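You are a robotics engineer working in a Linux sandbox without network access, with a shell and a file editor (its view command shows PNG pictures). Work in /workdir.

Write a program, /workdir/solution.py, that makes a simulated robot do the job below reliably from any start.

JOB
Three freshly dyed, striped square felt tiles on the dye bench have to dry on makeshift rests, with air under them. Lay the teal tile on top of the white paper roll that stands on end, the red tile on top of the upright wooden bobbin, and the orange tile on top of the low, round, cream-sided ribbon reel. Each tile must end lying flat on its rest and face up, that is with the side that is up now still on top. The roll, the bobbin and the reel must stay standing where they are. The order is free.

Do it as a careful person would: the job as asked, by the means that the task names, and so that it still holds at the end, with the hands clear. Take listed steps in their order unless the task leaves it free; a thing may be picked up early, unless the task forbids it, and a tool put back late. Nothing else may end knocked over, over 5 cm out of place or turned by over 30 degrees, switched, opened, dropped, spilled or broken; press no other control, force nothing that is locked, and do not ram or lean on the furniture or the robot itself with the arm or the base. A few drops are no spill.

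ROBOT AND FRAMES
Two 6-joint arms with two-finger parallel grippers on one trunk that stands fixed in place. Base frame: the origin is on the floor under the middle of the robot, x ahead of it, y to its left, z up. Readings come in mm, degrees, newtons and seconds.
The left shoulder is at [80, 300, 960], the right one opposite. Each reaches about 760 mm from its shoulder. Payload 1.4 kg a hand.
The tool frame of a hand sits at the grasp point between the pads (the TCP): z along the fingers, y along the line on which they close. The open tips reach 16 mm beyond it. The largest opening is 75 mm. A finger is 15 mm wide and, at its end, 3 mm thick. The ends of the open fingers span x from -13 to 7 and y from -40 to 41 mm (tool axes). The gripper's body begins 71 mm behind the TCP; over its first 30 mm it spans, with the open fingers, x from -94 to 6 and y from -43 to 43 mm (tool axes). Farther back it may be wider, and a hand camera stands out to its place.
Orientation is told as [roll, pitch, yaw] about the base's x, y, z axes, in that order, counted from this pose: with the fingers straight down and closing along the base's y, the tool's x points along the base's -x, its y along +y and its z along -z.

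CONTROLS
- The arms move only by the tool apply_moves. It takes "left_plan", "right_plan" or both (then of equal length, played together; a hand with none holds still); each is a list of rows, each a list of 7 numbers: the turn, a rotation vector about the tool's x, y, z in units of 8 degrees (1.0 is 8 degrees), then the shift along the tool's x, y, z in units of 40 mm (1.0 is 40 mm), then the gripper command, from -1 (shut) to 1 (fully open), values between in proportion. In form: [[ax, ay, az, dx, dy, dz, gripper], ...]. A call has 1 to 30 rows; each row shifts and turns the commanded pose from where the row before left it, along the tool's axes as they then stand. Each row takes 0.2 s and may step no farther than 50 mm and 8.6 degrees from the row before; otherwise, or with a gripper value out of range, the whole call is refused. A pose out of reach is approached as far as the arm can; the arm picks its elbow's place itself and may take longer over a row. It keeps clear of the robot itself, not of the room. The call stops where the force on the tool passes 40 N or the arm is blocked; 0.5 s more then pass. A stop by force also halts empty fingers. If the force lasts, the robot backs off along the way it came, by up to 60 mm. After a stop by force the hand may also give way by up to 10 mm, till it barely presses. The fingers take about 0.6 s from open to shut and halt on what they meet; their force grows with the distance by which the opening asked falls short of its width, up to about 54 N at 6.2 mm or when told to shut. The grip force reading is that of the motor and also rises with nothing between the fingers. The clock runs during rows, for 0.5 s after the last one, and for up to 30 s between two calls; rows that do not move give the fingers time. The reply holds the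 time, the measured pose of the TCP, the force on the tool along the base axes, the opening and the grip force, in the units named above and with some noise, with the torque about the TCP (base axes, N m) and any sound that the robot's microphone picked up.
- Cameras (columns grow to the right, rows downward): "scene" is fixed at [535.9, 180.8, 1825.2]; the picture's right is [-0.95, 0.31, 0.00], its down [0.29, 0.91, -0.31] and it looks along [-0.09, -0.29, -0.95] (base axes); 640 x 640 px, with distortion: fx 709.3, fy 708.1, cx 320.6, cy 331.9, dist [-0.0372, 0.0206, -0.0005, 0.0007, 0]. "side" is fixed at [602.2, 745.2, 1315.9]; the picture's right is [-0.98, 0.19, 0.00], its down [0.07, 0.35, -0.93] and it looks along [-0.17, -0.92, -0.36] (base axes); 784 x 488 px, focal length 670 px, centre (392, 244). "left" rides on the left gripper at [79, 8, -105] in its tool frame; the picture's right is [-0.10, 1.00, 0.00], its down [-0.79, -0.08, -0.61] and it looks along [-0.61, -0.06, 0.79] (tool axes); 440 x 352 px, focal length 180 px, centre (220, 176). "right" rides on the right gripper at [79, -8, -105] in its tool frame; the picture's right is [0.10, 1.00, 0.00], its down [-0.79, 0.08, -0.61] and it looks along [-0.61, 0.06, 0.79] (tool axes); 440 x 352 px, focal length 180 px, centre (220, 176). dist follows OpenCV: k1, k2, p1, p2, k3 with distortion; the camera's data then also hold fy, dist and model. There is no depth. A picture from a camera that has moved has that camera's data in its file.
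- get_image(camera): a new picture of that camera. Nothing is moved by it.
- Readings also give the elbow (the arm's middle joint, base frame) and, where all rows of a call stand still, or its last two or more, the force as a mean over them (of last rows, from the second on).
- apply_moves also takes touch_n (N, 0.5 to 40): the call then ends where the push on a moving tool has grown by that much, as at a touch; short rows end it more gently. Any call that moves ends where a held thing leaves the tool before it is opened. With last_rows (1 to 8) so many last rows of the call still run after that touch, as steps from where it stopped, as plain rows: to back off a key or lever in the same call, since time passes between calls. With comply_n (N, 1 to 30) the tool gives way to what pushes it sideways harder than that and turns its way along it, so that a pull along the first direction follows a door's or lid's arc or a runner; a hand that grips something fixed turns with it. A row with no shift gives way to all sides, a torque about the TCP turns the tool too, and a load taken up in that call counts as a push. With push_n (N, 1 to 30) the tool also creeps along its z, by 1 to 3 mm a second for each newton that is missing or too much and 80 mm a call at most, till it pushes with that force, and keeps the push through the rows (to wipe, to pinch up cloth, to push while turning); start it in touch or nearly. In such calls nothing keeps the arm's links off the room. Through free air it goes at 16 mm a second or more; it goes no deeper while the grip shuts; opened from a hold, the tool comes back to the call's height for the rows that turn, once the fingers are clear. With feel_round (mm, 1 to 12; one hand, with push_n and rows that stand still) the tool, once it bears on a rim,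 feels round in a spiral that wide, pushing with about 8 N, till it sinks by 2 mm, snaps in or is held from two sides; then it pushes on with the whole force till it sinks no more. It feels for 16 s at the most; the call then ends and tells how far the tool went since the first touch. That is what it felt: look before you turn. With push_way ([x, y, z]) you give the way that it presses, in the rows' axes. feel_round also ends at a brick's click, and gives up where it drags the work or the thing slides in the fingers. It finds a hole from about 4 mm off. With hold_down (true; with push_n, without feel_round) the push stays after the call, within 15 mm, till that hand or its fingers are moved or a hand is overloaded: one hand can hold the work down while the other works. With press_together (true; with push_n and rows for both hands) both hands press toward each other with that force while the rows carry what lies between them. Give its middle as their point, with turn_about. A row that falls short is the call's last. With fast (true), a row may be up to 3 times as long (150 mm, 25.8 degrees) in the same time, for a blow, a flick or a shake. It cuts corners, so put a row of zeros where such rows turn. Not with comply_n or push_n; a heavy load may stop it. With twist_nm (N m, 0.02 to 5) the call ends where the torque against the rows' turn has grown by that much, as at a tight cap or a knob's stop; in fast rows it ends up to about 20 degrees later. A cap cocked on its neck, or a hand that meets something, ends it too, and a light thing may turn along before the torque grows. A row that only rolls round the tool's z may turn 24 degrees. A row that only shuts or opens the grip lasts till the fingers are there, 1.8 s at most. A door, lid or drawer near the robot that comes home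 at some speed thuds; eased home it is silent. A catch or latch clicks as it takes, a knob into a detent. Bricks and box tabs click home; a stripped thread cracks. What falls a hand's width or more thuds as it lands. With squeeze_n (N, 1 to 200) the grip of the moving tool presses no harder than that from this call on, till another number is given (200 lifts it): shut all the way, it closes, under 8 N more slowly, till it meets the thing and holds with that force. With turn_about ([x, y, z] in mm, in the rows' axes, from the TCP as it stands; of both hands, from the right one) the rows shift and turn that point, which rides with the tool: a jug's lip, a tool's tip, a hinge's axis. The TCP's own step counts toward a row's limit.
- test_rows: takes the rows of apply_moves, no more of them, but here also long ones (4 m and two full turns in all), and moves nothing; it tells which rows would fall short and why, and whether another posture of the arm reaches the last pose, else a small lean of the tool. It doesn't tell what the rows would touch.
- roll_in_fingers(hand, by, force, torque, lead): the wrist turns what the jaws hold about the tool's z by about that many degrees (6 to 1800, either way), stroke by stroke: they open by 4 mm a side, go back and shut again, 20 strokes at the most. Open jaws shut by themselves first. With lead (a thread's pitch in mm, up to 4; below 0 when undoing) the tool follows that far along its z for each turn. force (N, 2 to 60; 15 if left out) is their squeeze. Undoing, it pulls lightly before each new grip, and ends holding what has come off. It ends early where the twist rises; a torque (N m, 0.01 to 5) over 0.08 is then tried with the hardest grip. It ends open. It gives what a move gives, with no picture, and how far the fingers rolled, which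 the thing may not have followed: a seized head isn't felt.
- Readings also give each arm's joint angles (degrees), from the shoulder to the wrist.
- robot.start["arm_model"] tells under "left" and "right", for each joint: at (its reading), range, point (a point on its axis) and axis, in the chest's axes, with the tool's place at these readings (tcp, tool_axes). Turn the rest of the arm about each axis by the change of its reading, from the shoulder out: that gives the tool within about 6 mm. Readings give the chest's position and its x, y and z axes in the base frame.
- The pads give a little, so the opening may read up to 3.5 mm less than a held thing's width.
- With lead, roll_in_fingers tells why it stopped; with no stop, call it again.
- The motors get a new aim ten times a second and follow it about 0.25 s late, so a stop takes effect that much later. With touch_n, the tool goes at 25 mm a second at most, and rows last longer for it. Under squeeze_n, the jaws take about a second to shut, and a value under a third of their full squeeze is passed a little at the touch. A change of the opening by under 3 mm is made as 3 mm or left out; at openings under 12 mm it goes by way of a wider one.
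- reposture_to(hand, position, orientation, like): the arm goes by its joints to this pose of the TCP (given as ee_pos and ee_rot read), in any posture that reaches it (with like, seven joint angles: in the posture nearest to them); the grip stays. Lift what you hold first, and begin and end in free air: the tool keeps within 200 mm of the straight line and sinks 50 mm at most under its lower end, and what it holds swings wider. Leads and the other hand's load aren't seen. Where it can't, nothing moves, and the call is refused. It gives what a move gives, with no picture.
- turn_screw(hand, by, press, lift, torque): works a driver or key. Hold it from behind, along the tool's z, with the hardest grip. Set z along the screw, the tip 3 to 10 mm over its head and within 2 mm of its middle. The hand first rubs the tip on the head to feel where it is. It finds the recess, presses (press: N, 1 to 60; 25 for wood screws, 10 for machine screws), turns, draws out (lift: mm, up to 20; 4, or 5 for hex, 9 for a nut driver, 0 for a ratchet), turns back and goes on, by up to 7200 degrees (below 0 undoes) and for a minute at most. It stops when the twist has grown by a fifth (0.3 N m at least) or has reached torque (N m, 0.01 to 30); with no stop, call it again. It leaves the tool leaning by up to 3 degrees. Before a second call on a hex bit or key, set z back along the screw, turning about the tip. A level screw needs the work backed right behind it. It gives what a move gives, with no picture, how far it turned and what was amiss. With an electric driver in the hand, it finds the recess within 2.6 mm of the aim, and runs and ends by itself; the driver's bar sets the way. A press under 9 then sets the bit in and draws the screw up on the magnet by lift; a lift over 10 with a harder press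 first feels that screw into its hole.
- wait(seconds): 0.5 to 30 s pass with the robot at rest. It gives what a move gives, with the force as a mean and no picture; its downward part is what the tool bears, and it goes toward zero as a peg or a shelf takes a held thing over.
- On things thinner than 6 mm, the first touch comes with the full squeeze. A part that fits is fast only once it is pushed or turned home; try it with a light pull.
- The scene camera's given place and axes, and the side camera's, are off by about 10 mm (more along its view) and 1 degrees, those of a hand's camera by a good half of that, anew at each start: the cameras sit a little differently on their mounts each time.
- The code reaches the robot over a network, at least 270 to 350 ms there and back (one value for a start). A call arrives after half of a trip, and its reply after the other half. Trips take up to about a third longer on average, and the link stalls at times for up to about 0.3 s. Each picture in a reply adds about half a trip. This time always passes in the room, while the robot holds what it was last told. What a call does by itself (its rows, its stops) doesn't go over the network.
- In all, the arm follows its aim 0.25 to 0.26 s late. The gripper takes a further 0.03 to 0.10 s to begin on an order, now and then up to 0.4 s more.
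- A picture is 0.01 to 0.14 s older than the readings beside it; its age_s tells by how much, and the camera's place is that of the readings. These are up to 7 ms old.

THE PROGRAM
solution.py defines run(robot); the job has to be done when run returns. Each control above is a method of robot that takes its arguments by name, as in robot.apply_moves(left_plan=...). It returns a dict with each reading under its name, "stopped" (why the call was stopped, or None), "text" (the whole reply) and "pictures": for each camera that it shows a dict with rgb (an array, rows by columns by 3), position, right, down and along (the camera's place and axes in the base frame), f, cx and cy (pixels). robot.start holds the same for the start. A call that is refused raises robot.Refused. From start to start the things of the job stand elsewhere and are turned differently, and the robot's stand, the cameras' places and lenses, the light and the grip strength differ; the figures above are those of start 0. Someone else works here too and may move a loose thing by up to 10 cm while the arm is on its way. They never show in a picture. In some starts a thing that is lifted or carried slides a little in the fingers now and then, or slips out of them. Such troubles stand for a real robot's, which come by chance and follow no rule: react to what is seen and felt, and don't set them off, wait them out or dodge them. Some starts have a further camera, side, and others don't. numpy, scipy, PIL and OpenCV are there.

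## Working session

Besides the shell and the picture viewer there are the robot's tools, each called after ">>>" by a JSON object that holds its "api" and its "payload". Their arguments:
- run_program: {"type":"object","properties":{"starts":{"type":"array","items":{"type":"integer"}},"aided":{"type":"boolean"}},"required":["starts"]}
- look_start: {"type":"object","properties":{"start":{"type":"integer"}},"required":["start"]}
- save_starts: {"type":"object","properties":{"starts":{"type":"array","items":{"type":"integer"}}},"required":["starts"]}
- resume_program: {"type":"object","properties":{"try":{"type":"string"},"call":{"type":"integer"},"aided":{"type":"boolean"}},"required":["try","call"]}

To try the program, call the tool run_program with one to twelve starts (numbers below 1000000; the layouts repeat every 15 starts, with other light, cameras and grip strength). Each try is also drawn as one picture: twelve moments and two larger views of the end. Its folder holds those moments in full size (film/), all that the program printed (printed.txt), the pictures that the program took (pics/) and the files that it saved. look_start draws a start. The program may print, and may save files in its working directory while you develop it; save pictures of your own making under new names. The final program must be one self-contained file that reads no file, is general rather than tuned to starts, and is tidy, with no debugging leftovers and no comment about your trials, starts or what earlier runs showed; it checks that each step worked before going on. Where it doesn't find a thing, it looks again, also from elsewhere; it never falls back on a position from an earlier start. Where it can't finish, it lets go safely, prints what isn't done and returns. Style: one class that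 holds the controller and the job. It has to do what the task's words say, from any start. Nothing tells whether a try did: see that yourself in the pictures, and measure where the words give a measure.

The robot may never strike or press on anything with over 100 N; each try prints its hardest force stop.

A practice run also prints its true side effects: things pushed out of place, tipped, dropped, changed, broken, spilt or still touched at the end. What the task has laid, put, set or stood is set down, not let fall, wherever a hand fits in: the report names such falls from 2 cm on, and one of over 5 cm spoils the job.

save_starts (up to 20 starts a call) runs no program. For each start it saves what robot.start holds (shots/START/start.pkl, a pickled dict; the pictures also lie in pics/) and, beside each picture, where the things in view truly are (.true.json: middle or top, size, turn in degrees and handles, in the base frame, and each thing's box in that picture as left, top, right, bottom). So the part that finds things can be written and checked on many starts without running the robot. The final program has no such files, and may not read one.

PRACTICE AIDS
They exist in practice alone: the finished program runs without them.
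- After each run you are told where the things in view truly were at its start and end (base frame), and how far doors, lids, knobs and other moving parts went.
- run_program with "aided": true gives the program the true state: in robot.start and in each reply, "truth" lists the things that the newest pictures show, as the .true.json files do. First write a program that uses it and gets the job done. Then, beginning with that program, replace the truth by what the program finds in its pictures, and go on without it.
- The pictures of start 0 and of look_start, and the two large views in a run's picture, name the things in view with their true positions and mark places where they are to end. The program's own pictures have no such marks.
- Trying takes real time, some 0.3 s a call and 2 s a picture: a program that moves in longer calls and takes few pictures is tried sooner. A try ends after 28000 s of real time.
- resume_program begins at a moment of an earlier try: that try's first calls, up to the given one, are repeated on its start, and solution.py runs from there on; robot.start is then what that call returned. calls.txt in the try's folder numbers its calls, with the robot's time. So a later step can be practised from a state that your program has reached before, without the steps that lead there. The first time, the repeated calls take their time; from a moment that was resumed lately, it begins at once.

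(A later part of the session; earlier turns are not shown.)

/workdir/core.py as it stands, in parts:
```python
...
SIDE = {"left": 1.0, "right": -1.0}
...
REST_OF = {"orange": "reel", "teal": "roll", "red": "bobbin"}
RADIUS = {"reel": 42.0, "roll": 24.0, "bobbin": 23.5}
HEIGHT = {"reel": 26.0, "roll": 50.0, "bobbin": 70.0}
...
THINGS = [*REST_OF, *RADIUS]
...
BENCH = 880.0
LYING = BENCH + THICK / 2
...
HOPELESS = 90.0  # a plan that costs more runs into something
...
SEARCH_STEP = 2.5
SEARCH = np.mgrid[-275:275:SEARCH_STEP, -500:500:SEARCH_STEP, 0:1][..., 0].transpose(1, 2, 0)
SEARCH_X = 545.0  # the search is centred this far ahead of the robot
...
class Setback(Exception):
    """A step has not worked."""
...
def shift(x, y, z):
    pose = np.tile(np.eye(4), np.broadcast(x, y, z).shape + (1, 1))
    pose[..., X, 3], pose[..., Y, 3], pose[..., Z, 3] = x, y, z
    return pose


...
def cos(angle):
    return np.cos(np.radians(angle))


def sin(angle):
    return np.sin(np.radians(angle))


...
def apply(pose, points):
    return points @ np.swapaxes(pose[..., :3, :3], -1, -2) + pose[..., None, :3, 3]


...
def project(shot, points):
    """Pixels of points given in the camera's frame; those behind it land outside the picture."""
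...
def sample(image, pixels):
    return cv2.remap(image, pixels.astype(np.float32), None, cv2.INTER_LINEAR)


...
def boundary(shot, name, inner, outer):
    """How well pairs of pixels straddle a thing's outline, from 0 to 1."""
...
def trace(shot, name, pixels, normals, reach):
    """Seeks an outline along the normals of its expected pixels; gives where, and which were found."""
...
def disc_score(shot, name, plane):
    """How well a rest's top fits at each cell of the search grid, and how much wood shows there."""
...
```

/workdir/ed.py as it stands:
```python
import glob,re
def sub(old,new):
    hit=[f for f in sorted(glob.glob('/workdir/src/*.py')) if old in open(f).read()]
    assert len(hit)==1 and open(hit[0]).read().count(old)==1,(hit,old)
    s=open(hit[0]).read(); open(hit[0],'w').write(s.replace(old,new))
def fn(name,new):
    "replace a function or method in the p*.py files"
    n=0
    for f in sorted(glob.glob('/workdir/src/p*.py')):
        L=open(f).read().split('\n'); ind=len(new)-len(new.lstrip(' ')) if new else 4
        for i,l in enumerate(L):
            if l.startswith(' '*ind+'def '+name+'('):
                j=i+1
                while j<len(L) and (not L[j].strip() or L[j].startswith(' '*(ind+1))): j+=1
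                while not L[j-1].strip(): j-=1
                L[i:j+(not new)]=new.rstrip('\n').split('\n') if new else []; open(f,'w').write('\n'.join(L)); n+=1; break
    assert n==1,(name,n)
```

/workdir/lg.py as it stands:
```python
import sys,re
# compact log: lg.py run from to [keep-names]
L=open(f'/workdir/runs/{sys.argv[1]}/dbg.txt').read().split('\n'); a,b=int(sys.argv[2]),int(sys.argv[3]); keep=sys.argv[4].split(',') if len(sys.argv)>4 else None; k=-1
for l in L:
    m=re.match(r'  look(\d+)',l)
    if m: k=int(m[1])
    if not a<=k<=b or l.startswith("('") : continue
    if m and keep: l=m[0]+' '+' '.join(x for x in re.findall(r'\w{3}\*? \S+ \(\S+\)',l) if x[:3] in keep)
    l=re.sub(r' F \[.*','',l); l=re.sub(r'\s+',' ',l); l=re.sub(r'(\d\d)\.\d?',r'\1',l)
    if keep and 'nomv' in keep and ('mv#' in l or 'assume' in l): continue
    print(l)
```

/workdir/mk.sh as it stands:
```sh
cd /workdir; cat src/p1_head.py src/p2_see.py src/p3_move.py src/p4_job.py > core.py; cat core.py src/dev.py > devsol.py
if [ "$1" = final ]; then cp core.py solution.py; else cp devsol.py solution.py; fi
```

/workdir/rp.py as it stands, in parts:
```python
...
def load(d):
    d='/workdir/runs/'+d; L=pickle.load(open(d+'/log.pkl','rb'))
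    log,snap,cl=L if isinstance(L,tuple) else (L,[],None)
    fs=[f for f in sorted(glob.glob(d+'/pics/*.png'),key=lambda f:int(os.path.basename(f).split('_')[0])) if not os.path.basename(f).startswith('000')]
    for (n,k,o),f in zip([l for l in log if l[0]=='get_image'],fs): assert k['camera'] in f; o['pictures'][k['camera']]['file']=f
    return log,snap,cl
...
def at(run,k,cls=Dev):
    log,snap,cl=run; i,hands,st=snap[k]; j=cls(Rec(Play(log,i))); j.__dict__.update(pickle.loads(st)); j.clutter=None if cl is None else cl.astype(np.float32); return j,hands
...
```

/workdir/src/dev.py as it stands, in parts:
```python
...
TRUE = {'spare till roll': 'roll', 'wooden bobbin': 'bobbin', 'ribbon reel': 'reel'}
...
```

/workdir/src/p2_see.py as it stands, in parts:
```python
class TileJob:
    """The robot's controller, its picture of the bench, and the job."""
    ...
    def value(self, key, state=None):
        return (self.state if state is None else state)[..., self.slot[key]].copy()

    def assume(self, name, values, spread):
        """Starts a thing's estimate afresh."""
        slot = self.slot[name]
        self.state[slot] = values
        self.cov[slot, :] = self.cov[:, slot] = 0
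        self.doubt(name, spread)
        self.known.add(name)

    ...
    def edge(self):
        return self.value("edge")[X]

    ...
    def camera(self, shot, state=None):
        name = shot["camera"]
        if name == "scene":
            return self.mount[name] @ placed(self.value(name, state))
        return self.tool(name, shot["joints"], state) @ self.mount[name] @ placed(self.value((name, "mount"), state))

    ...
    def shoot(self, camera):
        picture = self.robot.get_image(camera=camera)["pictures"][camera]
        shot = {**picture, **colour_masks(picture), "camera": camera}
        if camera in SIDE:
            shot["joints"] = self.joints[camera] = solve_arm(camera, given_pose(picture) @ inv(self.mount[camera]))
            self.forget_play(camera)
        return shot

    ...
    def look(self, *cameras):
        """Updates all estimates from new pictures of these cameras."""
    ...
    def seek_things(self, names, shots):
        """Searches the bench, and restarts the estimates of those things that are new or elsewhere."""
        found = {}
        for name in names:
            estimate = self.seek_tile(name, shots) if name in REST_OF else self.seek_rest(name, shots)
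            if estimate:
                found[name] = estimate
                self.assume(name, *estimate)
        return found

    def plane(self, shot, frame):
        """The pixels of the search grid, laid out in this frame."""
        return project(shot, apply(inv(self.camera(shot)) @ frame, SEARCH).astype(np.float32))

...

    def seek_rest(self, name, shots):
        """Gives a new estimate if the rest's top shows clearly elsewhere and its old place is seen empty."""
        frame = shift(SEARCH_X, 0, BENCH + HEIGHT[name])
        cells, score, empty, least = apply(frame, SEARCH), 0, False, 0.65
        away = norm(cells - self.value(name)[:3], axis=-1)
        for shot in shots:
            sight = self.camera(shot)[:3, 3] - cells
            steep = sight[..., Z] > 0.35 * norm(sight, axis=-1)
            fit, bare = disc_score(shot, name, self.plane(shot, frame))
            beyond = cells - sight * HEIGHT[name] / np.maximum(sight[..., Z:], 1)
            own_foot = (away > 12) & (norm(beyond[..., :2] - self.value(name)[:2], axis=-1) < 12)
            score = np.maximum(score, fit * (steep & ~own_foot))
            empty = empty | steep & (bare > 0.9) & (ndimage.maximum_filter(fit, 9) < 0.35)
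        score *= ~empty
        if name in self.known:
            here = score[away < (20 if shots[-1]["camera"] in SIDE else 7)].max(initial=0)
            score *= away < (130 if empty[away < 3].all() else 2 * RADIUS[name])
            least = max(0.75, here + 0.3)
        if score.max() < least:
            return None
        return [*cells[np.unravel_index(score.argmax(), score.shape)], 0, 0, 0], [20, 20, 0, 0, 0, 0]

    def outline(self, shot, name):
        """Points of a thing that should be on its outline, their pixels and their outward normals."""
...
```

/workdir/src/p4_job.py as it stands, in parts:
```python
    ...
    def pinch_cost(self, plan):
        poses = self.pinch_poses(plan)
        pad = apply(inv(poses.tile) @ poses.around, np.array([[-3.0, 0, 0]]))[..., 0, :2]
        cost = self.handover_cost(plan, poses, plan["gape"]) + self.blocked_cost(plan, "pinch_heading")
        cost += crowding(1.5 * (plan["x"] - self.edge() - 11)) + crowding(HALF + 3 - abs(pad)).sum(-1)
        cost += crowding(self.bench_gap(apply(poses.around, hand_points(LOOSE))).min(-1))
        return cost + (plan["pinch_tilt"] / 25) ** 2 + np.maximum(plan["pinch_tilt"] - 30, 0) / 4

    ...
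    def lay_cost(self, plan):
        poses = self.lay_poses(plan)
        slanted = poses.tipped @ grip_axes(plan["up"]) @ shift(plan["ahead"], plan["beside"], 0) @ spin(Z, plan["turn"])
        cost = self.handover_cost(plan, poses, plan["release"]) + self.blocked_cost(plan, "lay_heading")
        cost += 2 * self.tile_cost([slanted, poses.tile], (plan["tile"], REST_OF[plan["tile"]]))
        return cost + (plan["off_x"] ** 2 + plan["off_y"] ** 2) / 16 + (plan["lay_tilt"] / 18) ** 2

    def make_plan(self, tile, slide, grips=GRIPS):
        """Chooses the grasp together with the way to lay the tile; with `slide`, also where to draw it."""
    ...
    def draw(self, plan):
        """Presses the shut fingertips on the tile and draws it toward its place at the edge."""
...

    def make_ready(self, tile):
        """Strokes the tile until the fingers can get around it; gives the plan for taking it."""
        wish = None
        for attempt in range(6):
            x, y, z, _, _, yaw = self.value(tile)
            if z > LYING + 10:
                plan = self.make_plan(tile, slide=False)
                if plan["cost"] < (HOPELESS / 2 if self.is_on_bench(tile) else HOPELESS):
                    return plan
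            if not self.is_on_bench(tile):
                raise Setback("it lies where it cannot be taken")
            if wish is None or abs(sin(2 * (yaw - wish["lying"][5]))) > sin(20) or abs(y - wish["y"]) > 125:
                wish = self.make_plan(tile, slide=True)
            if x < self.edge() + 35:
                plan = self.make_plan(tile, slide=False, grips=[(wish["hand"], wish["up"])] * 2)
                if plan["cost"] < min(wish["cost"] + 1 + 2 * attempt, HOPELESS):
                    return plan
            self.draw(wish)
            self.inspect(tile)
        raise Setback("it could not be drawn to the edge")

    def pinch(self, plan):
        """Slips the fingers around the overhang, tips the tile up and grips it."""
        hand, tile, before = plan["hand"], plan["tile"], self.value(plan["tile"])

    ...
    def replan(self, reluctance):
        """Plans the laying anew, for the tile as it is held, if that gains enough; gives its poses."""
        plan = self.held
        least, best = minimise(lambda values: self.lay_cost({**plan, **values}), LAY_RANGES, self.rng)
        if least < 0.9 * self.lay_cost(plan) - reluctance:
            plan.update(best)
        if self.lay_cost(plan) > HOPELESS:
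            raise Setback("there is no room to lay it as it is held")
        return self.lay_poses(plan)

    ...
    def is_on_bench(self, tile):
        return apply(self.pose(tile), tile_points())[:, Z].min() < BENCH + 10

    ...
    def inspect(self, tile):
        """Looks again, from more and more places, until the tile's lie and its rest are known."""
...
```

View /workdir/v/a.png

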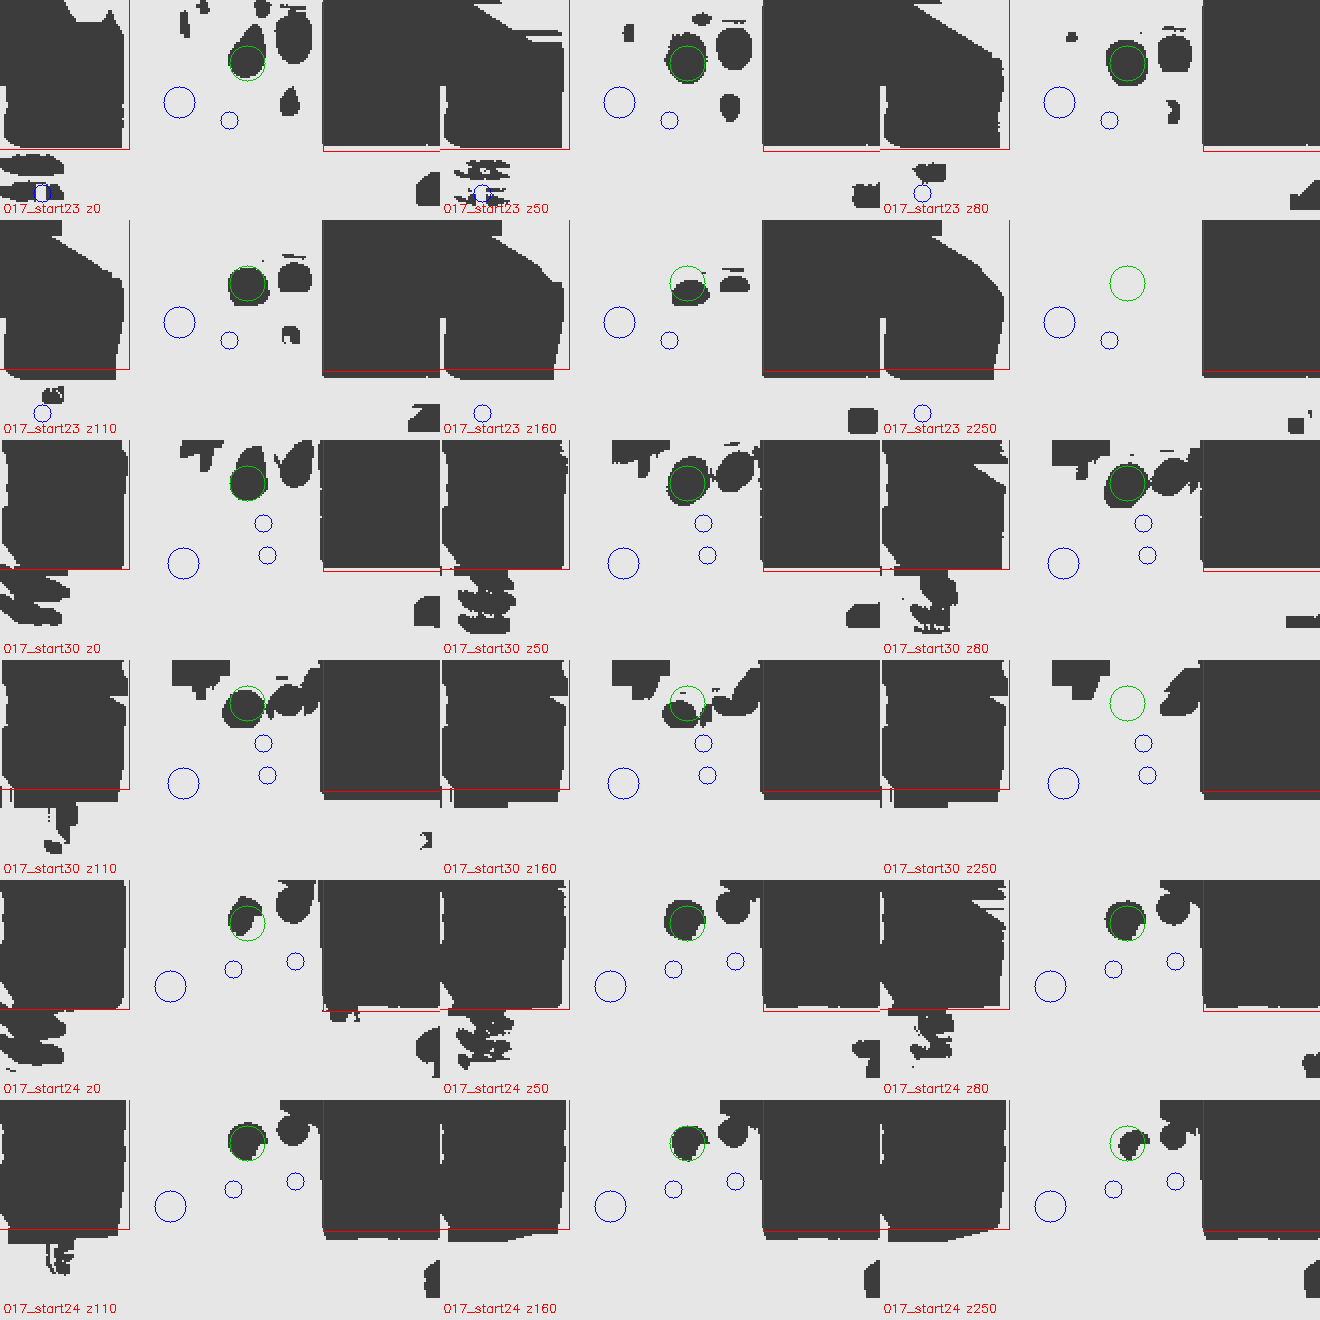

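```bash
cd /workdir && python3 lg.py 017_start23 -1 9 rol | grep -v 'mv#\|PLAN\|STROKE\|assume [otbe]\|assume re' | cut -c1-150; python3 - <<'E'
import sys; sys.path.insert(0,'/workdir')
from rp import *
run=load('017_start23'); j,h=at(run,0); sh=j.shoot('scene')
frame = shift(SEARCH_X, 0, BENCH + 50); cells=apply(frame,SEARCH)
fit,bare=disc_score(sh,'roll',j.plane(sh,frame))
pk=(fit==ndimage.maximum_filter(fit,15))&(fit>.5)
print([(cells[tuple(i)][:2].tolist(),round(float(fit[tuple(i)]),2)) for i in np.argwhere(pk)])
cv2.imwrite('v/a.png',np.hstack([sh['rgb'][...,::-1],np.dstack([sh['roll'],sh['pale'],sh['wood']])*255]))
E
```

```text
 assume roll [410 472 930 0. 0. 0. ]
 look0 rol -220,639 (0.5)
 look1 rol -211,633 (0.4)
 look2 rol -200,632 (0.3)
 look3 rol -207,625 (0.2)
 look4 rol -208,623 (0.0)
 look5 rol -209,623 (0.0)
 look6 rol -216,622 (0.6)
scene [-9.3 -1.8 14 -0.4 0.6 0.4] [5.1 5.3 3.2 0.3 0.3 0.2]
edge [333 0. 880 -0. 0. 0.] [2.3 0. 0. 0. 0. 0. ]
 look7 rol -218,622 (0.0)
 look8 rol -219,622 (0.3)
 look9 rol -220,622 (0.3)
[([410.0, 472.5], 0.83), ([412.5, 427.5], 0.69), ([475.0, 425.0], 0.69), ([475.0, 472.5], 0.83), ([552.5, -275.0], 0.61), ([642.5, -170.0], 0.82), ([645.0, 425.0], 0.5), ([647.5, 345.0], 0.61), ([752.5, -190.0], 0.57), ([797.5, -275.0], 0.58), ([797.5, -205.0], 0.55), ([797.5, 367.5], 0.54)][ WARN:0@0.559] global loadsave.cpp:1063 imwrite_ Unsupported depth image for selected encoder is fallbacked to CV_8U.
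```

View /workdir/v/a.png

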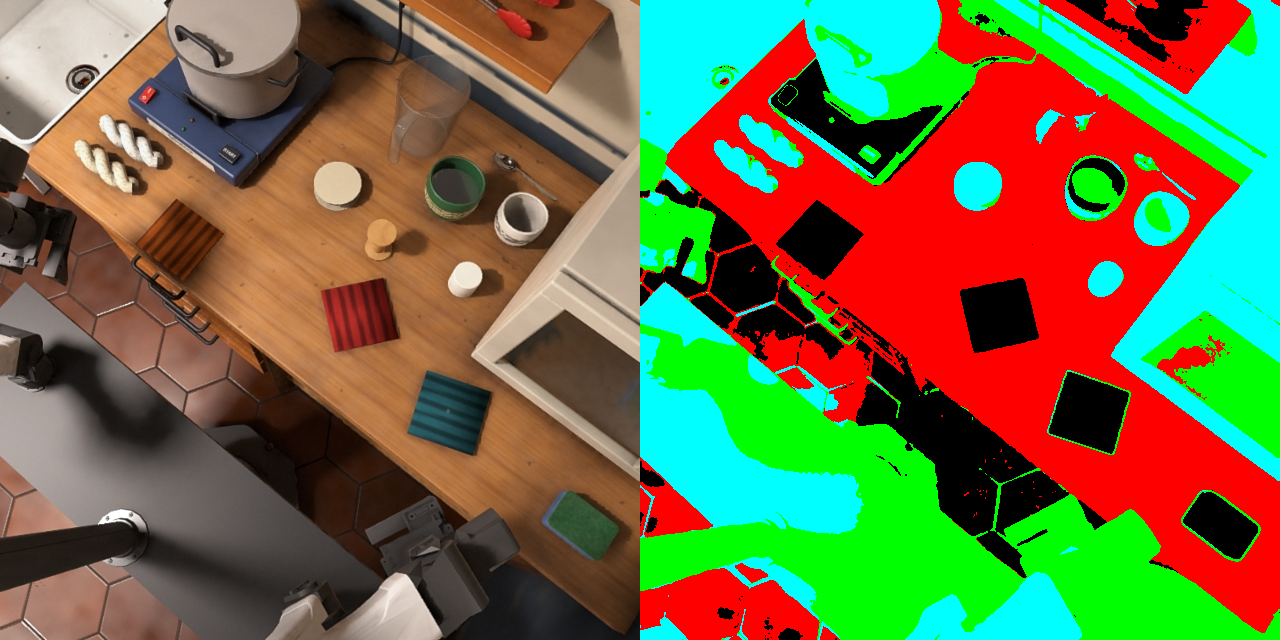

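>>> {"api": "save_starts", "payload": {"starts": [55,56,57,58,59,60,61,62,63,64,65,66,67,68,69,70,71,72,73,74]}}

```text
shots/55: start.pkl, pics/000_scene.true.json, pics/000_right.true.json, pics/000_left.true.json, pics/000_side.true.json
shots/56: start.pkl, pics/000_scene.true.json, pics/000_right.true.json, pics/000_left.true.json, pics/000_side.true.json
shots/57: start.pkl, pics/000_scene.true.json, pics/000_right.true.json, pics/000_left.true.json, pics/000_side.true.json
shots/58: start.pkl, pics/000_scene.true.json, pics/000_right.true.json, pics/000_left.true.json, pics/000_side.true.json
shots/59: start.pkl, pics/000_scene.true.json, pics/000_right.true.json, pics/000_left.true.json, pics/000_side.true.json
shots/60: start.pkl, pics/000_scene.true.json, pics/000_right.true.json, pics/000_left.true.json, pics/000_side.true.json
shots/61: start.pkl, pics/000_scene.true.json, pics/000_right.true.json, pics/000_left.true.json, pics/000_side.true.json
shots/62: start.pkl, pics/000_scene.true.json, pics/000_right.true.json, pics/000_left.true.json, pics/000_side.true.json
shots/63: start.pkl, pics/000_scene.true.json, pics/000_right.true.json, pics/000_left.true.json, pics/000_side.true.json
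shots/64: start.pkl, pics/000_scene.true.json, pics/000_right.true.json, pics/000_left.true.json, pics/000_side.true.json
shots/65: start.pkl, pics/000_scene.true.json, pics/000_right.true.json, pics/000_left.true.json, pics/000_side.true.json
shots/66: start.pkl, pics/000_scene.true.json, pics/000_right.true.json, pics/000_left.true.json, pics/000_side.true.json
shots/67: start.pkl, pics/000_scene.true.json, pics/000_right.true.json, pics/000_left.true.json, pics/000_side.true.json
shots/68: start.pkl, pics/000_scene.true.json, pics/000_right.true.json, pics/000_left.true.json, pics/000_side.true.json
shots/69: start.pkl, pics/000_scene.true.json, pics/000_right.true.json, pics/000_left.true.json, pics/000_side.true.json
shots/70: start.pkl, pics/000_scene.true.json, pics/000_right.true.json, pics/000_left.true.json, pics/000_side.true.json
shots/71: start.pkl, pics/000_scene.true.json, pics/000_right.true.json, pics/000_left.true.json, pics/000_side.true.json
shots/72: start.pkl, pics/000_scene.true.json, pics/000_right.true.json, pics/000_left.true.json, pics/000_side.true.json
shots/73: start.pkl, pics/000_scene.true.json, pics/000_right.true.json, pics/000_left.true.json, pics/000_side.true.json
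shots/74: start.pkl, pics/000_scene.true.json, pics/000_right.true.json, pics/000_left.true.json, pics/000_side.true.json
```

>>> {"api": "save_starts", "payload": {"starts": [75,76,77,78,79,80,81,82,83,84,85,86,87,88,89,90,91,92,93,94]}}

```text
shots/75: start.pkl, pics/000_scene.true.json, pics/000_right.true.json, pics/000_left.true.json, pics/000_side.true.json
shots/76: start.pkl, pics/000_scene.true.json, pics/000_right.true.json, pics/000_left.true.json, pics/000_side.true.json
shots/77: start.pkl, pics/000_scene.true.json, pics/000_right.true.json, pics/000_left.true.json, pics/000_side.true.json
shots/78: start.pkl, pics/000_scene.true.json, pics/000_right.true.json, pics/000_left.true.json, pics/000_side.true.json
shots/79: start.pkl, pics/000_scene.true.json, pics/000_right.true.json, pics/000_left.true.json, pics/000_side.true.json
shots/80: start.pkl, pics/000_scene.true.json, pics/000_right.true.json, pics/000_left.true.json, pics/000_side.true.json
shots/81: start.pkl, pics/000_scene.true.json, pics/000_right.true.json, pics/000_left.true.json, pics/000_side.true.json
shots/82: start.pkl, pics/000_scene.true.json, pics/000_right.true.json, pics/000_left.true.json, pics/000_side.true.json
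shots/83: start.pkl, pics/000_scene.true.json, pics/000_right.true.json, pics/000_left.true.json, pics/000_side.true.json
shots/84: start.pkl, pics/000_scene.true.json, pics/000_right.true.json, pics/000_left.true.json, pics/000_side.true.json
shots/85: start.pkl, pics/000_scene.true.json, pics/000_right.true.json, pics/000_left.true.json, pics/000_side.true.json
shots/86: start.pkl, pics/000_scene.true.json, pics/000_right.true.json, pics/000_left.true.json, pics/000_side.true.json
shots/87: start.pkl, pics/000_scene.true.json, pics/000_right.true.json, pics/000_left.true.json, pics/000_side.true.json
shots/88: start.pkl, pics/000_scene.true.json, pics/000_right.true.json, pics/000_left.true.json, pics/000_side.true.json
shots/89: start.pkl, pics/000_scene.true.json, pics/000_right.true.json, pics/000_left.true.json, pics/000_side.true.json
shots/90: start.pkl, pics/000_scene.true.json, pics/000_right.true.json, pics/000_left.true.json, pics/000_side.true.json
shots/91: start.pkl, pics/000_scene.true.json, pics/000_right.true.json, pics/000_left.true.json, pics/000_side.true.json
shots/92: start.pkl, pics/000_scene.true.json, pics/000_right.true.json, pics/000_left.true.json, pics/000_side.true.json
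shots/93: start.pkl, pics/000_scene.true.json, pics/000_right.true.json, pics/000_left.true.json, pics/000_side.true.json
shots/94: start.pkl, pics/000_scene.true.json, pics/000_right.true.json, pics/000_left.true.json, pics/000_side.true.json
```

>>> {"api": "save_starts", "payload": {"starts": [95,96,97,98,99,100,101,102,103,104,105,106,107,108,109,110,111,112,113,114]}}

```text
shots/95: start.pkl, pics/000_scene.true.json, pics/000_right.true.json, pics/000_left.true.json, pics/000_side.true.json
shots/96: start.pkl, pics/000_scene.true.json, pics/000_right.true.json, pics/000_left.true.json, pics/000_side.true.json
shots/97: start.pkl, pics/000_scene.true.json, pics/000_right.true.json, pics/000_left.true.json, pics/000_side.true.json
shots/98: start.pkl, pics/000_scene.true.json, pics/000_right.true.json, pics/000_left.true.json, pics/000_side.true.json
shots/99: start.pkl, pics/000_scene.true.json, pics/000_right.true.json, pics/000_left.true.json, pics/000_side.true.json
shots/100: start.pkl, pics/000_scene.true.json, pics/000_right.true.json, pics/000_left.true.json, pics/000_side.true.json
shots/101: start.pkl, pics/000_scene.true.json, pics/000_right.true.json, pics/000_left.true.json, pics/000_side.true.json
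shots/102: start.pkl, pics/000_scene.true.json, pics/000_right.true.json, pics/000_left.true.json, pics/000_side.true.json
shots/103: start.pkl, pics/000_scene.true.json, pics/000_right.true.json, pics/000_left.true.json, pics/000_side.true.json
shots/104: start.pkl, pics/000_scene.true.json, pics/000_right.true.json, pics/000_left.true.json, pics/000_side.true.json
shots/105: start.pkl, pics/000_scene.true.json, pics/000_right.true.json, pics/000_left.true.json, pics/000_side.true.json
shots/106: start.pkl, pics/000_scene.true.json, pics/000_right.true.json, pics/000_left.true.json, pics/000_side.true.json
shots/107: start.pkl, pics/000_scene.true.json, pics/000_right.true.json, pics/000_left.true.json, pics/000_side.true.json
shots/108: start.pkl, pics/000_scene.true.json, pics/000_right.true.json, pics/000_left.true.json, pics/000_side.true.json
shots/109: start.pkl, pics/000_scene.true.json, pics/000_right.true.json, pics/000_left.true.json, pics/000_side.true.json
shots/110: start.pkl, pics/000_scene.true.json, pics/000_right.true.json, pics/000_left.true.json, pics/000_side.true.json
shots/111: start.pkl, pics/000_scene.true.json, pics/000_right.true.json, pics/000_left.true.json, pics/000_side.true.json
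shots/112: start.pkl, pics/000_scene.true.json, pics/000_right.true.json, pics/000_left.true.json, pics/000_side.true.json
shots/113: start.pkl, pics/000_scene.true.json, pics/000_right.true.json, pics/000_left.true.json, pics/000_side.true.json
shots/114: start.pkl, pics/000_scene.true.json, pics/000_right.true.json, pics/000_left.true.json, pics/000_side.true.json
```

```bash
cd /workdir && nproc && cat > d1.py <<'E'
# first-detection margins over the saved starts
from rp import *
import json,devsol
from multiprocessing import Pool
cv2.setNumThreads(1)
class R:
    def __init__(s,st): s.start=st
    def get_image(s,camera): return s.start
def start(n):
    st=pickle.load(open(f'shots/{n}/start.pkl','rb')); T=json.load(open(f'shots/{n}/pics/000_scene.true.json')); T=T['things'] if isinstance(T,dict) else T
    j=TileJob(R(st)); return j,j.shoot('scene'),T
def one(n):
    j,sh,T=start(n); out={}
    for name in RADIUS:
        c=[a for a in T if TRUE.get(a['name'])==name]
        if not c: continue
        frame=shift(SEARCH_X,0,BENCH+HEIGHT[name]); cells=apply(frame,SEARCH)
        fit=j.rest_score(sh,name)[0] if hasattr(j,'rest_score') else disc_score(sh,name,j.plane(sh,frame))[0]
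        l,t,r,b=c[0]['box']; px=j.plane(sh,frame); near=(px[...,0]>l)&(px[...,0]<r)&(px[...,1]>t)&(px[...,1]<b)
        f=fit*~near; out[name]=(n,round(float(fit[near].max()),2),round(float(f.max()),2),cells[np.unravel_index(f.argmax(),f.shape)][:2].astype(int).tolist())
    return out
if __name__=='__main__':
    O=Pool(4).map(one,range(115))
    for name in RADIUS:
        L=[o[name] for o in O if name in o]; A=np.array([l[1:3] for l in L])
        print(name,len(L),'true pct',np.percentile(A[:,0],[0,5,25,50]).round(2).tolist(),'false',np.percentile(A[:,1],[50,95,100]).round(2).tolist())
        print('  ',sorted(L,key=lambda l:l[1]-l[2])[:7]); print('  lowest',[l[:2] for l in sorted(L,key=lambda l:l[1])[:6]])
E
python3 d1.py
```

```text
2
reel 115 true pct [0.86, 0.9, 0.92, 0.93] false [0.54, 0.64, 0.69]
   [(41, 0.9, 0.65, [310, -430]), (29, 0.92, 0.66, [307, -365]), (35, 0.92, 0.65, [307, 337]), (94, 0.91, 0.64, [300, -380]), (104, 0.95, 0.67, [332, 40]), (18, 0.93, 0.65, [310, -340]), (58, 0.9, 0.62, [722, 320])]
  lowest [(72, 0.86), (45, 0.88), (3, 0.9), (31, 0.9), (41, 0.9), (58, 0.9)]
roll 115 true pct [0.78, 0.84, 0.88, 0.91] false [0.69, 0.81, 0.96]
   [(96, 0.86, 0.89, [470, 320]), (23, 0.82, 0.83, [475, 472]), (45, 0.84, 0.8, [797, -187]), (24, 1.0, 0.96, [300, 427]), (79, 0.84, 0.79, [787, -115]), (41, 0.87, 0.8, [460, 475]), (58, 0.83, 0.76, [797, -207])]
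  lowest [(35, 0.78), (7, 0.81), (23, 0.82), (58, 0.83), (14, 0.84), (45, 0.84)]
bobbin 115 true pct [0.78, 0.85, 0.9, 0.94] false [0.68, 0.83, 0.91]
   [(18, 0.82, 0.83, [427, 300]), (0, 0.92, 0.91, [417, 182]), (75, 0.9, 0.89, [435, 182]), (105, 0.86, 0.82, [382, 160]), (8, 0.94, 0.89, [415, 315]), (60, 0.92, 0.86, [397, 192]), (104, 0.94, 0.87, [400, 162])]
  lowest [(107, 0.78), (42, 0.81), (15, 0.82), (18, 0.82), (21, 0.82), (99, 0.84)]
```

```bash
cd /workdir && cat > d2.py <<'E'
from d1 import *
def crops(L):
    ims=[]
    for name,n,xy in L:
        j,sh,T=start(n); c=[a for a in T if TRUE.get(a['name'])==name][0]; l,t,r,b=c['box']
        p=project(sh,apply(inv(j.camera(sh)),np.array([[*xy,BENCH+HEIGHT[name]]])))[0]
        im=np.vstack([cv2.resize(cv2.getRectSubPix(sh['rgb'][...,::-1].copy(),(80,80),tuple(map(float,q))),None,fx=1.5,fy=1.5) for q in (((l+r)/2,(t+b)/2),p)]); cv2.putText(im,str(n),(2,12),0,.45,(0,255,255)); ims.append(im)
    cv2.imwrite('v/a.png',np.hstack(ims))
if __name__=='__main__':
    crops([('roll',96,[470,320]),('roll',45,[797,-187]),('roll',24,[300,427]),('roll',79,[787,-115]),('roll',35,[460,475]),('bobbin',18,[427,300]),('bobbin',0,[417,182]),('bobbin',105,[382,160]),('bobbin',8,[415,315]),('bobbin',107,[400,162]),('bobbin',42,[400,162])])
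E
python3 d2.py
```

```text
(no output)
```

View /workdir/v/a.png

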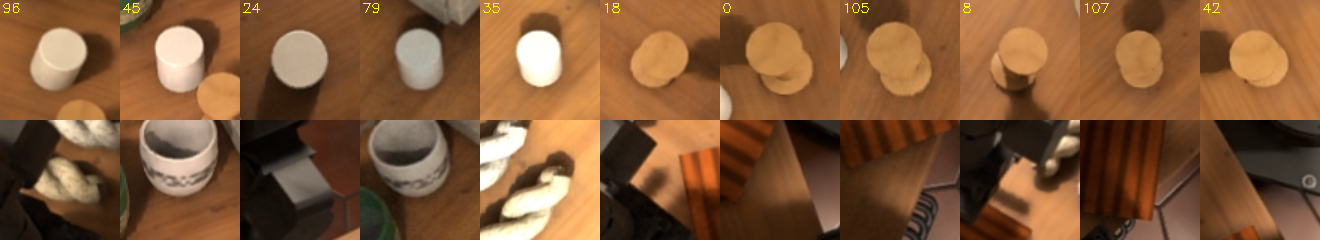

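```bash
cd /workdir && cat > d3.py <<'E'
from d1 import *
def feats(j,sh,name,isnear):
    frame=shift(SEARCH_X,0,BENCH+HEIGHT[name]); cells=apply(frame,SEARCH); px=j.plane(sh,frame)
    fit=disc_score(sh,name,px)[0]; out=[]
    for i in np.argwhere((fit==ndimage.maximum_filter(fit,11))&(fit>.55)):
        i=tuple(i); c=cells[i]
        def ring(r,n=18): a=np.arange(n)*360/n; return project(sh,apply(inv(j.camera(sh)),c+np.c_[r*cos(a),r*sin(a),0*a]))[None]
        R_=RADIUS[name]; v=np.r_[sample(sh['shine'],ring(.4*R_,4))[0],sample(sh['shine'],ring(R_-4))[0]]
        v2=np.r_[sample(sh['shine'],ring(.3*R_,4))[0],sample(sh['shine'],ring(.65*R_,12))[0]]
        w=sample(sh['wood'],ring(R_+4)).mean(); w2=sample(sh['wood'],ring(R_+22)).mean()
        j.assume(name,[*c,0,0,0],[0]*6); o=j.outline(sh,name); lk=0
        if o:
            seen,found=trace(sh,name,o[1],o[2],4); miss=((seen-o[1])*o[2]).sum(1); A=np.c_[o[2],np.ones(len(miss))]
            if found.sum()>5: miss-=A@np.linalg.lstsq(A[found],miss[found])[0]; lk=(found&(abs(miss)<.7)).mean()
        out.append([isnear(px[i],c),fit[i],v.std(),v2.std(),w,w2,lk,*c[:2]])
    return out
def one(n):
    j,sh,T=start(n); out={}
    for name in RADIUS:
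        l,t,r,b=[a for a in T if TRUE.get(a['name'])==name][0]['box']
        out[name]=[[n]+f for f in feats(j,sh,name,lambda p,c:l<p[0]<r and t<p[1]<b)]
    return out
if __name__=='__main__':
    O=Pool(2).map(one,range(115)); pickle.dump(O,open('v/feat.pkl','wb'))
    np.set_printoptions(precision=2)
    for name in RADIUS:
        T=np.array([max((f for f in o[name] if f[1]),key=lambda f:f[2]) for o in O]); F=np.array([f for o in O for f in o[name] if not f[1] and f[2]>.6])
        print(name,len(F))
        for k,nm in enumerate(['fit','std','std2','wood','wood22','like'],2): print('  ',nm,'T',np.percentile(T[:,k],[0,5,50,95,100]),'F',np.percentile(F[:,k],[0,5,50,95,100]))
E
python3 d3.py
```

```text
reel 21
   fit T [0.86 0.9  0.93 1.   1.  ] F [0.6  0.6  0.63 0.67 0.69]
   std T [0.01 0.01 0.02 0.07 0.14] F [0.14 0.15 0.23 0.51 0.57]
   std2 T [0.01 0.01 0.01 0.02 0.04] F [0.09 0.11 0.14 0.28 0.47]
   wood T [0.58 0.63 0.71 1.   1.  ] F [0.   0.   0.   0.38 0.5 ]
   wood22 T [0.77 0.94 1.   1.   1.  ] F [0.   0.   0.   0.62 0.67]
   like T [0.29 0.38 0.67 1.   1.  ] F [0.09 0.09 0.22 0.28 0.29]
roll 297
   fit T [0.78 0.84 0.91 1.   1.  ] F [0.6  0.6  0.65 0.77 0.96]
   std T [0.   0.02 0.03 0.09 0.37] F [0.04 0.09 0.22 0.55 1.96]
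   std2 T [0.   0.01 0.01 0.02 0.03] F [0.01 0.04 0.18 0.48 1.56]
   wood T [0.45 0.59 0.71 1.   1.  ] F [0.   0.   0.33 0.58 0.72]
   wood22 T [0.77 0.88 1.   1.   1.  ] F [0.   0.   0.41 0.69 0.82]
   like T [0.6  0.78 0.96 1.   1.  ] F [0.   0.04 0.12 0.26 0.38]
bobbin 226
   fit T [0.78 0.85 0.94 1.   1.  ] F [0.6  0.61 0.65 0.78 0.91]
   std T [0.03 0.04 0.05 0.06 0.09] F [0.04 0.06 0.25 0.53 1.32]
   std2 T [0.03 0.04 0.05 0.06 0.06] F [0.02 0.04 0.16 0.4  0.56]
   wood T [0.91 0.98 1.   1.   1.  ] F [0.37 0.51 0.78 1.   1.  ]
   wood22 T [0.78 0.94 1.   1.   1.  ] F [0.11 0.22 0.52 0.87 1.  ]
   like T [0.22 0.35 0.82 0.93 1.  ] F [0.06 0.09 0.21 0.37 0.58]
```

```bash
cd /workdir && python3 - <<'E'
import pickle,numpy as np
np.set_printoptions(precision=2,suppress=True,linewidth=150)
O=pickle.load(open('v/feat.pkl','rb'))
for name in ('reel','roll','bobbin'):
    T=np.array([max((f for f in o[name] if f[1]),key=lambda f:f[2]) for o in O]); F=np.array([f for o in O for f in o[name] if not f[1]])
    for lab,g in (('plain',lambda A:A[:,2]/(1+(A[:,4]/.13)**4)),('both',lambda A:A[:,2]/(1+(A[:,4]/.13)**4)*np.minimum(A[:,6]/.8,1))):
        print(name,lab,np.sort(g(T))[:3],np.sort(g(F))[-5:])
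    print(F[np.argsort(g(F))[-2:]])
E
```

```text
reel plain [0.86 0.88 0.9 ] [0.52 0.52 0.52 0.53 0.58]
reel both [0.83 0.88 0.88] [0.18 0.19 0.24 0.27 0.31]
[[103.     0.     0.61   0.14   0.12   0.28   0.62   0.19 345.    55.  ]
 [ 63.     0.     0.69   0.15   0.12   0.38   0.67   0.19 367.5   45.  ]]
roll plain [0.78 0.81 0.82] [0.69 0.71 0.71 0.73 0.89]
roll both [0.78 0.81 0.82] [0.54 0.54 0.54 0.55 0.55]
[[  97.      0.      0.61    0.23    0.07    0.58    0.78    0.17  600.   -192.5 ]
 [  88.      0.      0.76    0.1     0.06    0.1     0.61    0.22  392.5   322.5 ]]
bobbin plain [0.77 0.8  0.81] [0.71 0.71 0.73 0.73 0.77]
bobbin both [0.77 0.8  0.81] [0.6  0.6  0.64 0.67 0.67]
[[  16.      0.      0.69    0.06    0.06    0.78    0.89    0.16  322.5  -397.5 ]
 [  41.      0.      0.68    0.15    0.05    0.94    0.83    0.12  447.5   282.5 ]]
```

```bash
cd /workdir && cat > e.py <<'E'
from ed import *
fn('disc_score','''def disc_scores(shot, name, plane):
    """For a rest's top at each cell of the search grid, from 0 to 1: how well its rim fits,
    how plain it is and how free it stands, and how much bare wood shows there instead."""
    def ring(radius, count):
        angles = np.arange(count) * 360 / count
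        cells = np.round(np.c_[cos(angles), sin(angles)] * radius / SEARCH_STEP).astype(int)
        return [np.roll(plane, -cell, (0, 1)) for cell in cells]

    def values(layer, rings):
        return np.array([sample(shot[layer], pixels) for pixels in rings])

    radius = RADIUS[name]
    middle, inner, outer = ring(0.4 * radius, 4), ring(radius - 4, 18), ring(radius + 4, 18)
    rim = np.mean([boundary(shot, name, *pair) for pair in zip(inner, outer)], 0)
    plain = 1 / (1 + (values("shine", middle + ring(0.65 * radius, 12)).std(0) / 0.13) ** 4)
    free = np.minimum(values("wood", ring(radius + 22, 18)).mean(0) / 0.8, 1)
    return rim * values(name, middle).mean(0), plain * free, values("wood", middle + inner[::3]).mean(0)
''')
fn('seek_rest','''    def seek_rest(self, name, shots):
        """Gives a new estimate if the rest's top shows clearly elsewhere and its old place is seen empty."""
        frame = shift(SEARCH_X, 0, BENCH + HEIGHT[name])
        cells, score, here, empty, least = apply(frame, SEARCH), 0, 0, False, 0.68
        away = norm(cells - self.value(name)[:3], axis=-1)
        for shot in shots:
            sight = self.camera(shot)[:3, 3] - cells
            steep = sight[..., Z] > 0.35 * norm(sight, axis=-1)
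            fit, likeness, bare = disc_scores(shot, name, self.plane(shot, frame))
            empty = empty | steep & (bare > 0.9) & (ndimage.maximum_filter(fit, 9) < 0.35)
            beyond = cells - sight * HEIGHT[name] / np.maximum(sight[..., Z:], 1)
            own_foot = (away > 12) & (norm(beyond[..., :2] - self.value(name)[:2], axis=-1) < 12)
            fit *= steep & ~own_foot
            here = fit[away < (20 if shots[-1]["camera"] in SIDE else 7)].max(initial=here)
            score = np.maximum(score, fit * likeness)
        score *= ~empty
        if name in self.known:
            score *= away < (130 if empty[away < 3].all() else 2 * RADIUS[name])
            least = max(0.72, here + 0.3)
        if score.max() < least:
            return None
        return [*cells[np.unravel_index(score.argmax(), score.shape)], 0, 0, 0], [20, 20, 0, 0, 0, 0]
''')
fn('make_ready','''    def make_ready(self, tile):
        """Strokes the tile until the fingers can get around it; gives the plan for taking it."""
        wish = None
        for attempt in range(6):
            x, y, z, _, _, yaw = self.value(tile)
            if z > LYING + 10:
                plan = self.make_plan(tile, slide=False)
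                if plan["cost"] < (HOPELESS / 2 if self.is_on_bench(tile) else HOPELESS):
                    return plan
            if not self.is_on_bench(tile):
                raise Setback("it lies where it cannot be taken")
            if wish is None or abs(sin(2 * (yaw - wish["lying"][5]))) > sin(20) or abs(y - wish["y"]) > 125:
                wish = self.make_plan(tile, slide=True)
            wished = self.pinch_cost(wish) + self.lay_cost(wish)
            if wished > 2 * HOPELESS:  # up to that, the tile only brushes its rest's neighbours
                raise Setback("there is no room to take it or to lay it")
            if x < self.edge() + 35:
                plan = self.make_plan(tile, slide=False, grips=[(wish["hand"], wish["up"])] * 2)
                if plan["cost"] < 1.03 * wished + 1.5 + 2 * attempt:
                    return plan
            self.draw(wish)
            self.inspect(tile)
        raise Setback("it could not be drawn to the edge")
''')
sub('''        if self.lay_cost(plan) > HOPELESS:
''','''        if self.lay_cost(plan) > plan["cost"] + HOPELESS:
''')
E
python3 e.py && sh mk.sh && cat > d4.py <<'E'
from d1 import *
def one(n):
    j,sh,T=start(n); j.look('scene'); E={}
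    for name in THINGS:
        if name not in j.known: E[name]=np.array([999,999]); continue
        c=[a for a in T if TRUE.get(a['name'])==name or (name in REST_OF and a['name']=='felted coaster')]
        E[name]=min((j.value(name)[:2]-a['centre'][:2] for a in c),key=norm)
    m=np.median(list(E.values()),0)
    return [(n,k,int(norm(e-m)),round(float(j.sighted[k]),1)) for k,e in E.items() if norm(e-m)>14]
if __name__=='__main__': print(sum(Pool(2).map(one,range(115)),[]))
E
python3 d4.py
```

```text
[]
```

```bash
cd /workdir && sed -i 's/Pool(4)/Pool(2)/' seq.py && K=40 timeout 560 python3 seq.py 017_start23 017_start30 017_start28 014_start2 014_start3 014_start7 017_start37 017_start33 | cut -c1-230; for f in v/seq_017* v/seq_014_start[237].txt; do echo $f $(grep -c 'assume \(roll\|bobbin\|reel\)' $f); done
```

```text
017_start23 held rms [0.7 1.3 2.2] worst [-0.2 -2.1 3.6 13. ] | tiles rms [0.7 0.6 0.3] worst [ 0.7 1. -3.1 16. ] | rests rms [0.3 0.5 0. ] worst [-1. -0.5 -0. 14. ] | off [-3.8 -0.5]
017_start30 held rms [0.9 0.5 1.9] worst [-2. 1.3 5.5 37. ] | tiles rms [0.5 0.5 0.2] worst [ 1.4 -1.2 -0.8 39. ] | rests rms [0.4 0.2 0. ] worst [ 1.3 -0. -0. 39. ] | off [-0.5 0.9]
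017_start28 held rms [0.4 0.6 1.7] worst [ 0.4 -1.4 2.8 14. ] | tiles rms [0.6 0.5 0.5] worst [ 1. -0.4 -4.3 37. ] | rests rms [0.6 0.5 0. ] worst [ 1.7 -0.1 -0. 35. ] | off [1.6 0.4]
014_start2 held rms [0.7 0.5 2.1] worst [ 0.2 -0.6 3.8 25. ] | tiles rms [0.4 0.4 0. ] worst [-1.6 0.7 -0. 39. ] | rests rms [0.3 0.3 0. ] worst [-0.1 0.8 -0. 15. ] | off [-2.8 3.4]
014_start3 held rms [0.4 0.2 1. ] worst [ 0.5 -0.1 2.2 25. ] | tiles rms [1.6 1.5 3.4] worst [-7.1 5.3 17. 31. ] | rests rms [0.6 1.2 3.8] worst [-0.3 -6.6 12. 31. ] | off [-9. 1.]
014_start7 held rms [1. 0.6 2.8] worst [-1.1 0.2 6.9 24. ] | tiles rms [0.4 0.7 0. ] worst [-0.2 -3.4 -0. 17. ] | rests rms [0.6 0.5 0. ] worst [ 2.1 0. 0. 36. ] | off [1. 5.9]
017_start37 held rms [0.5 0.4 1. ] worst [-0.8 0.3 1.9 26. ] | tiles rms [0.3 0.4 0.2] worst [-0.6 -0.5 -1. 28. ] | rests rms [0.4 0.4 0. ] worst [ 1.3 -1.6 0. 39. ] | off [-5.8 3. ]
017_start33 held rms [0.3 0.7 2.6] worst [-0.2 1.3 5.7 35. ] | tiles rms [0.4 0.6 0.4] worst [-0. -0.4 -3.3 16. ] | rests rms [0.9 0.6 0. ] worst [-1.7 0. 0. 12. ] | off [-7.6 -1.6]
v/seq_017_start23.txt 3
v/seq_017_start28.txt 3
v/seq_017_start30.txt 3
v/seq_017_start33.txt 3
v/seq_017_start37.txt 3
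v/seq_014_start2.txt 3
v/seq_014_start3.txt 3
v/seq_014_start7.txt 3
```

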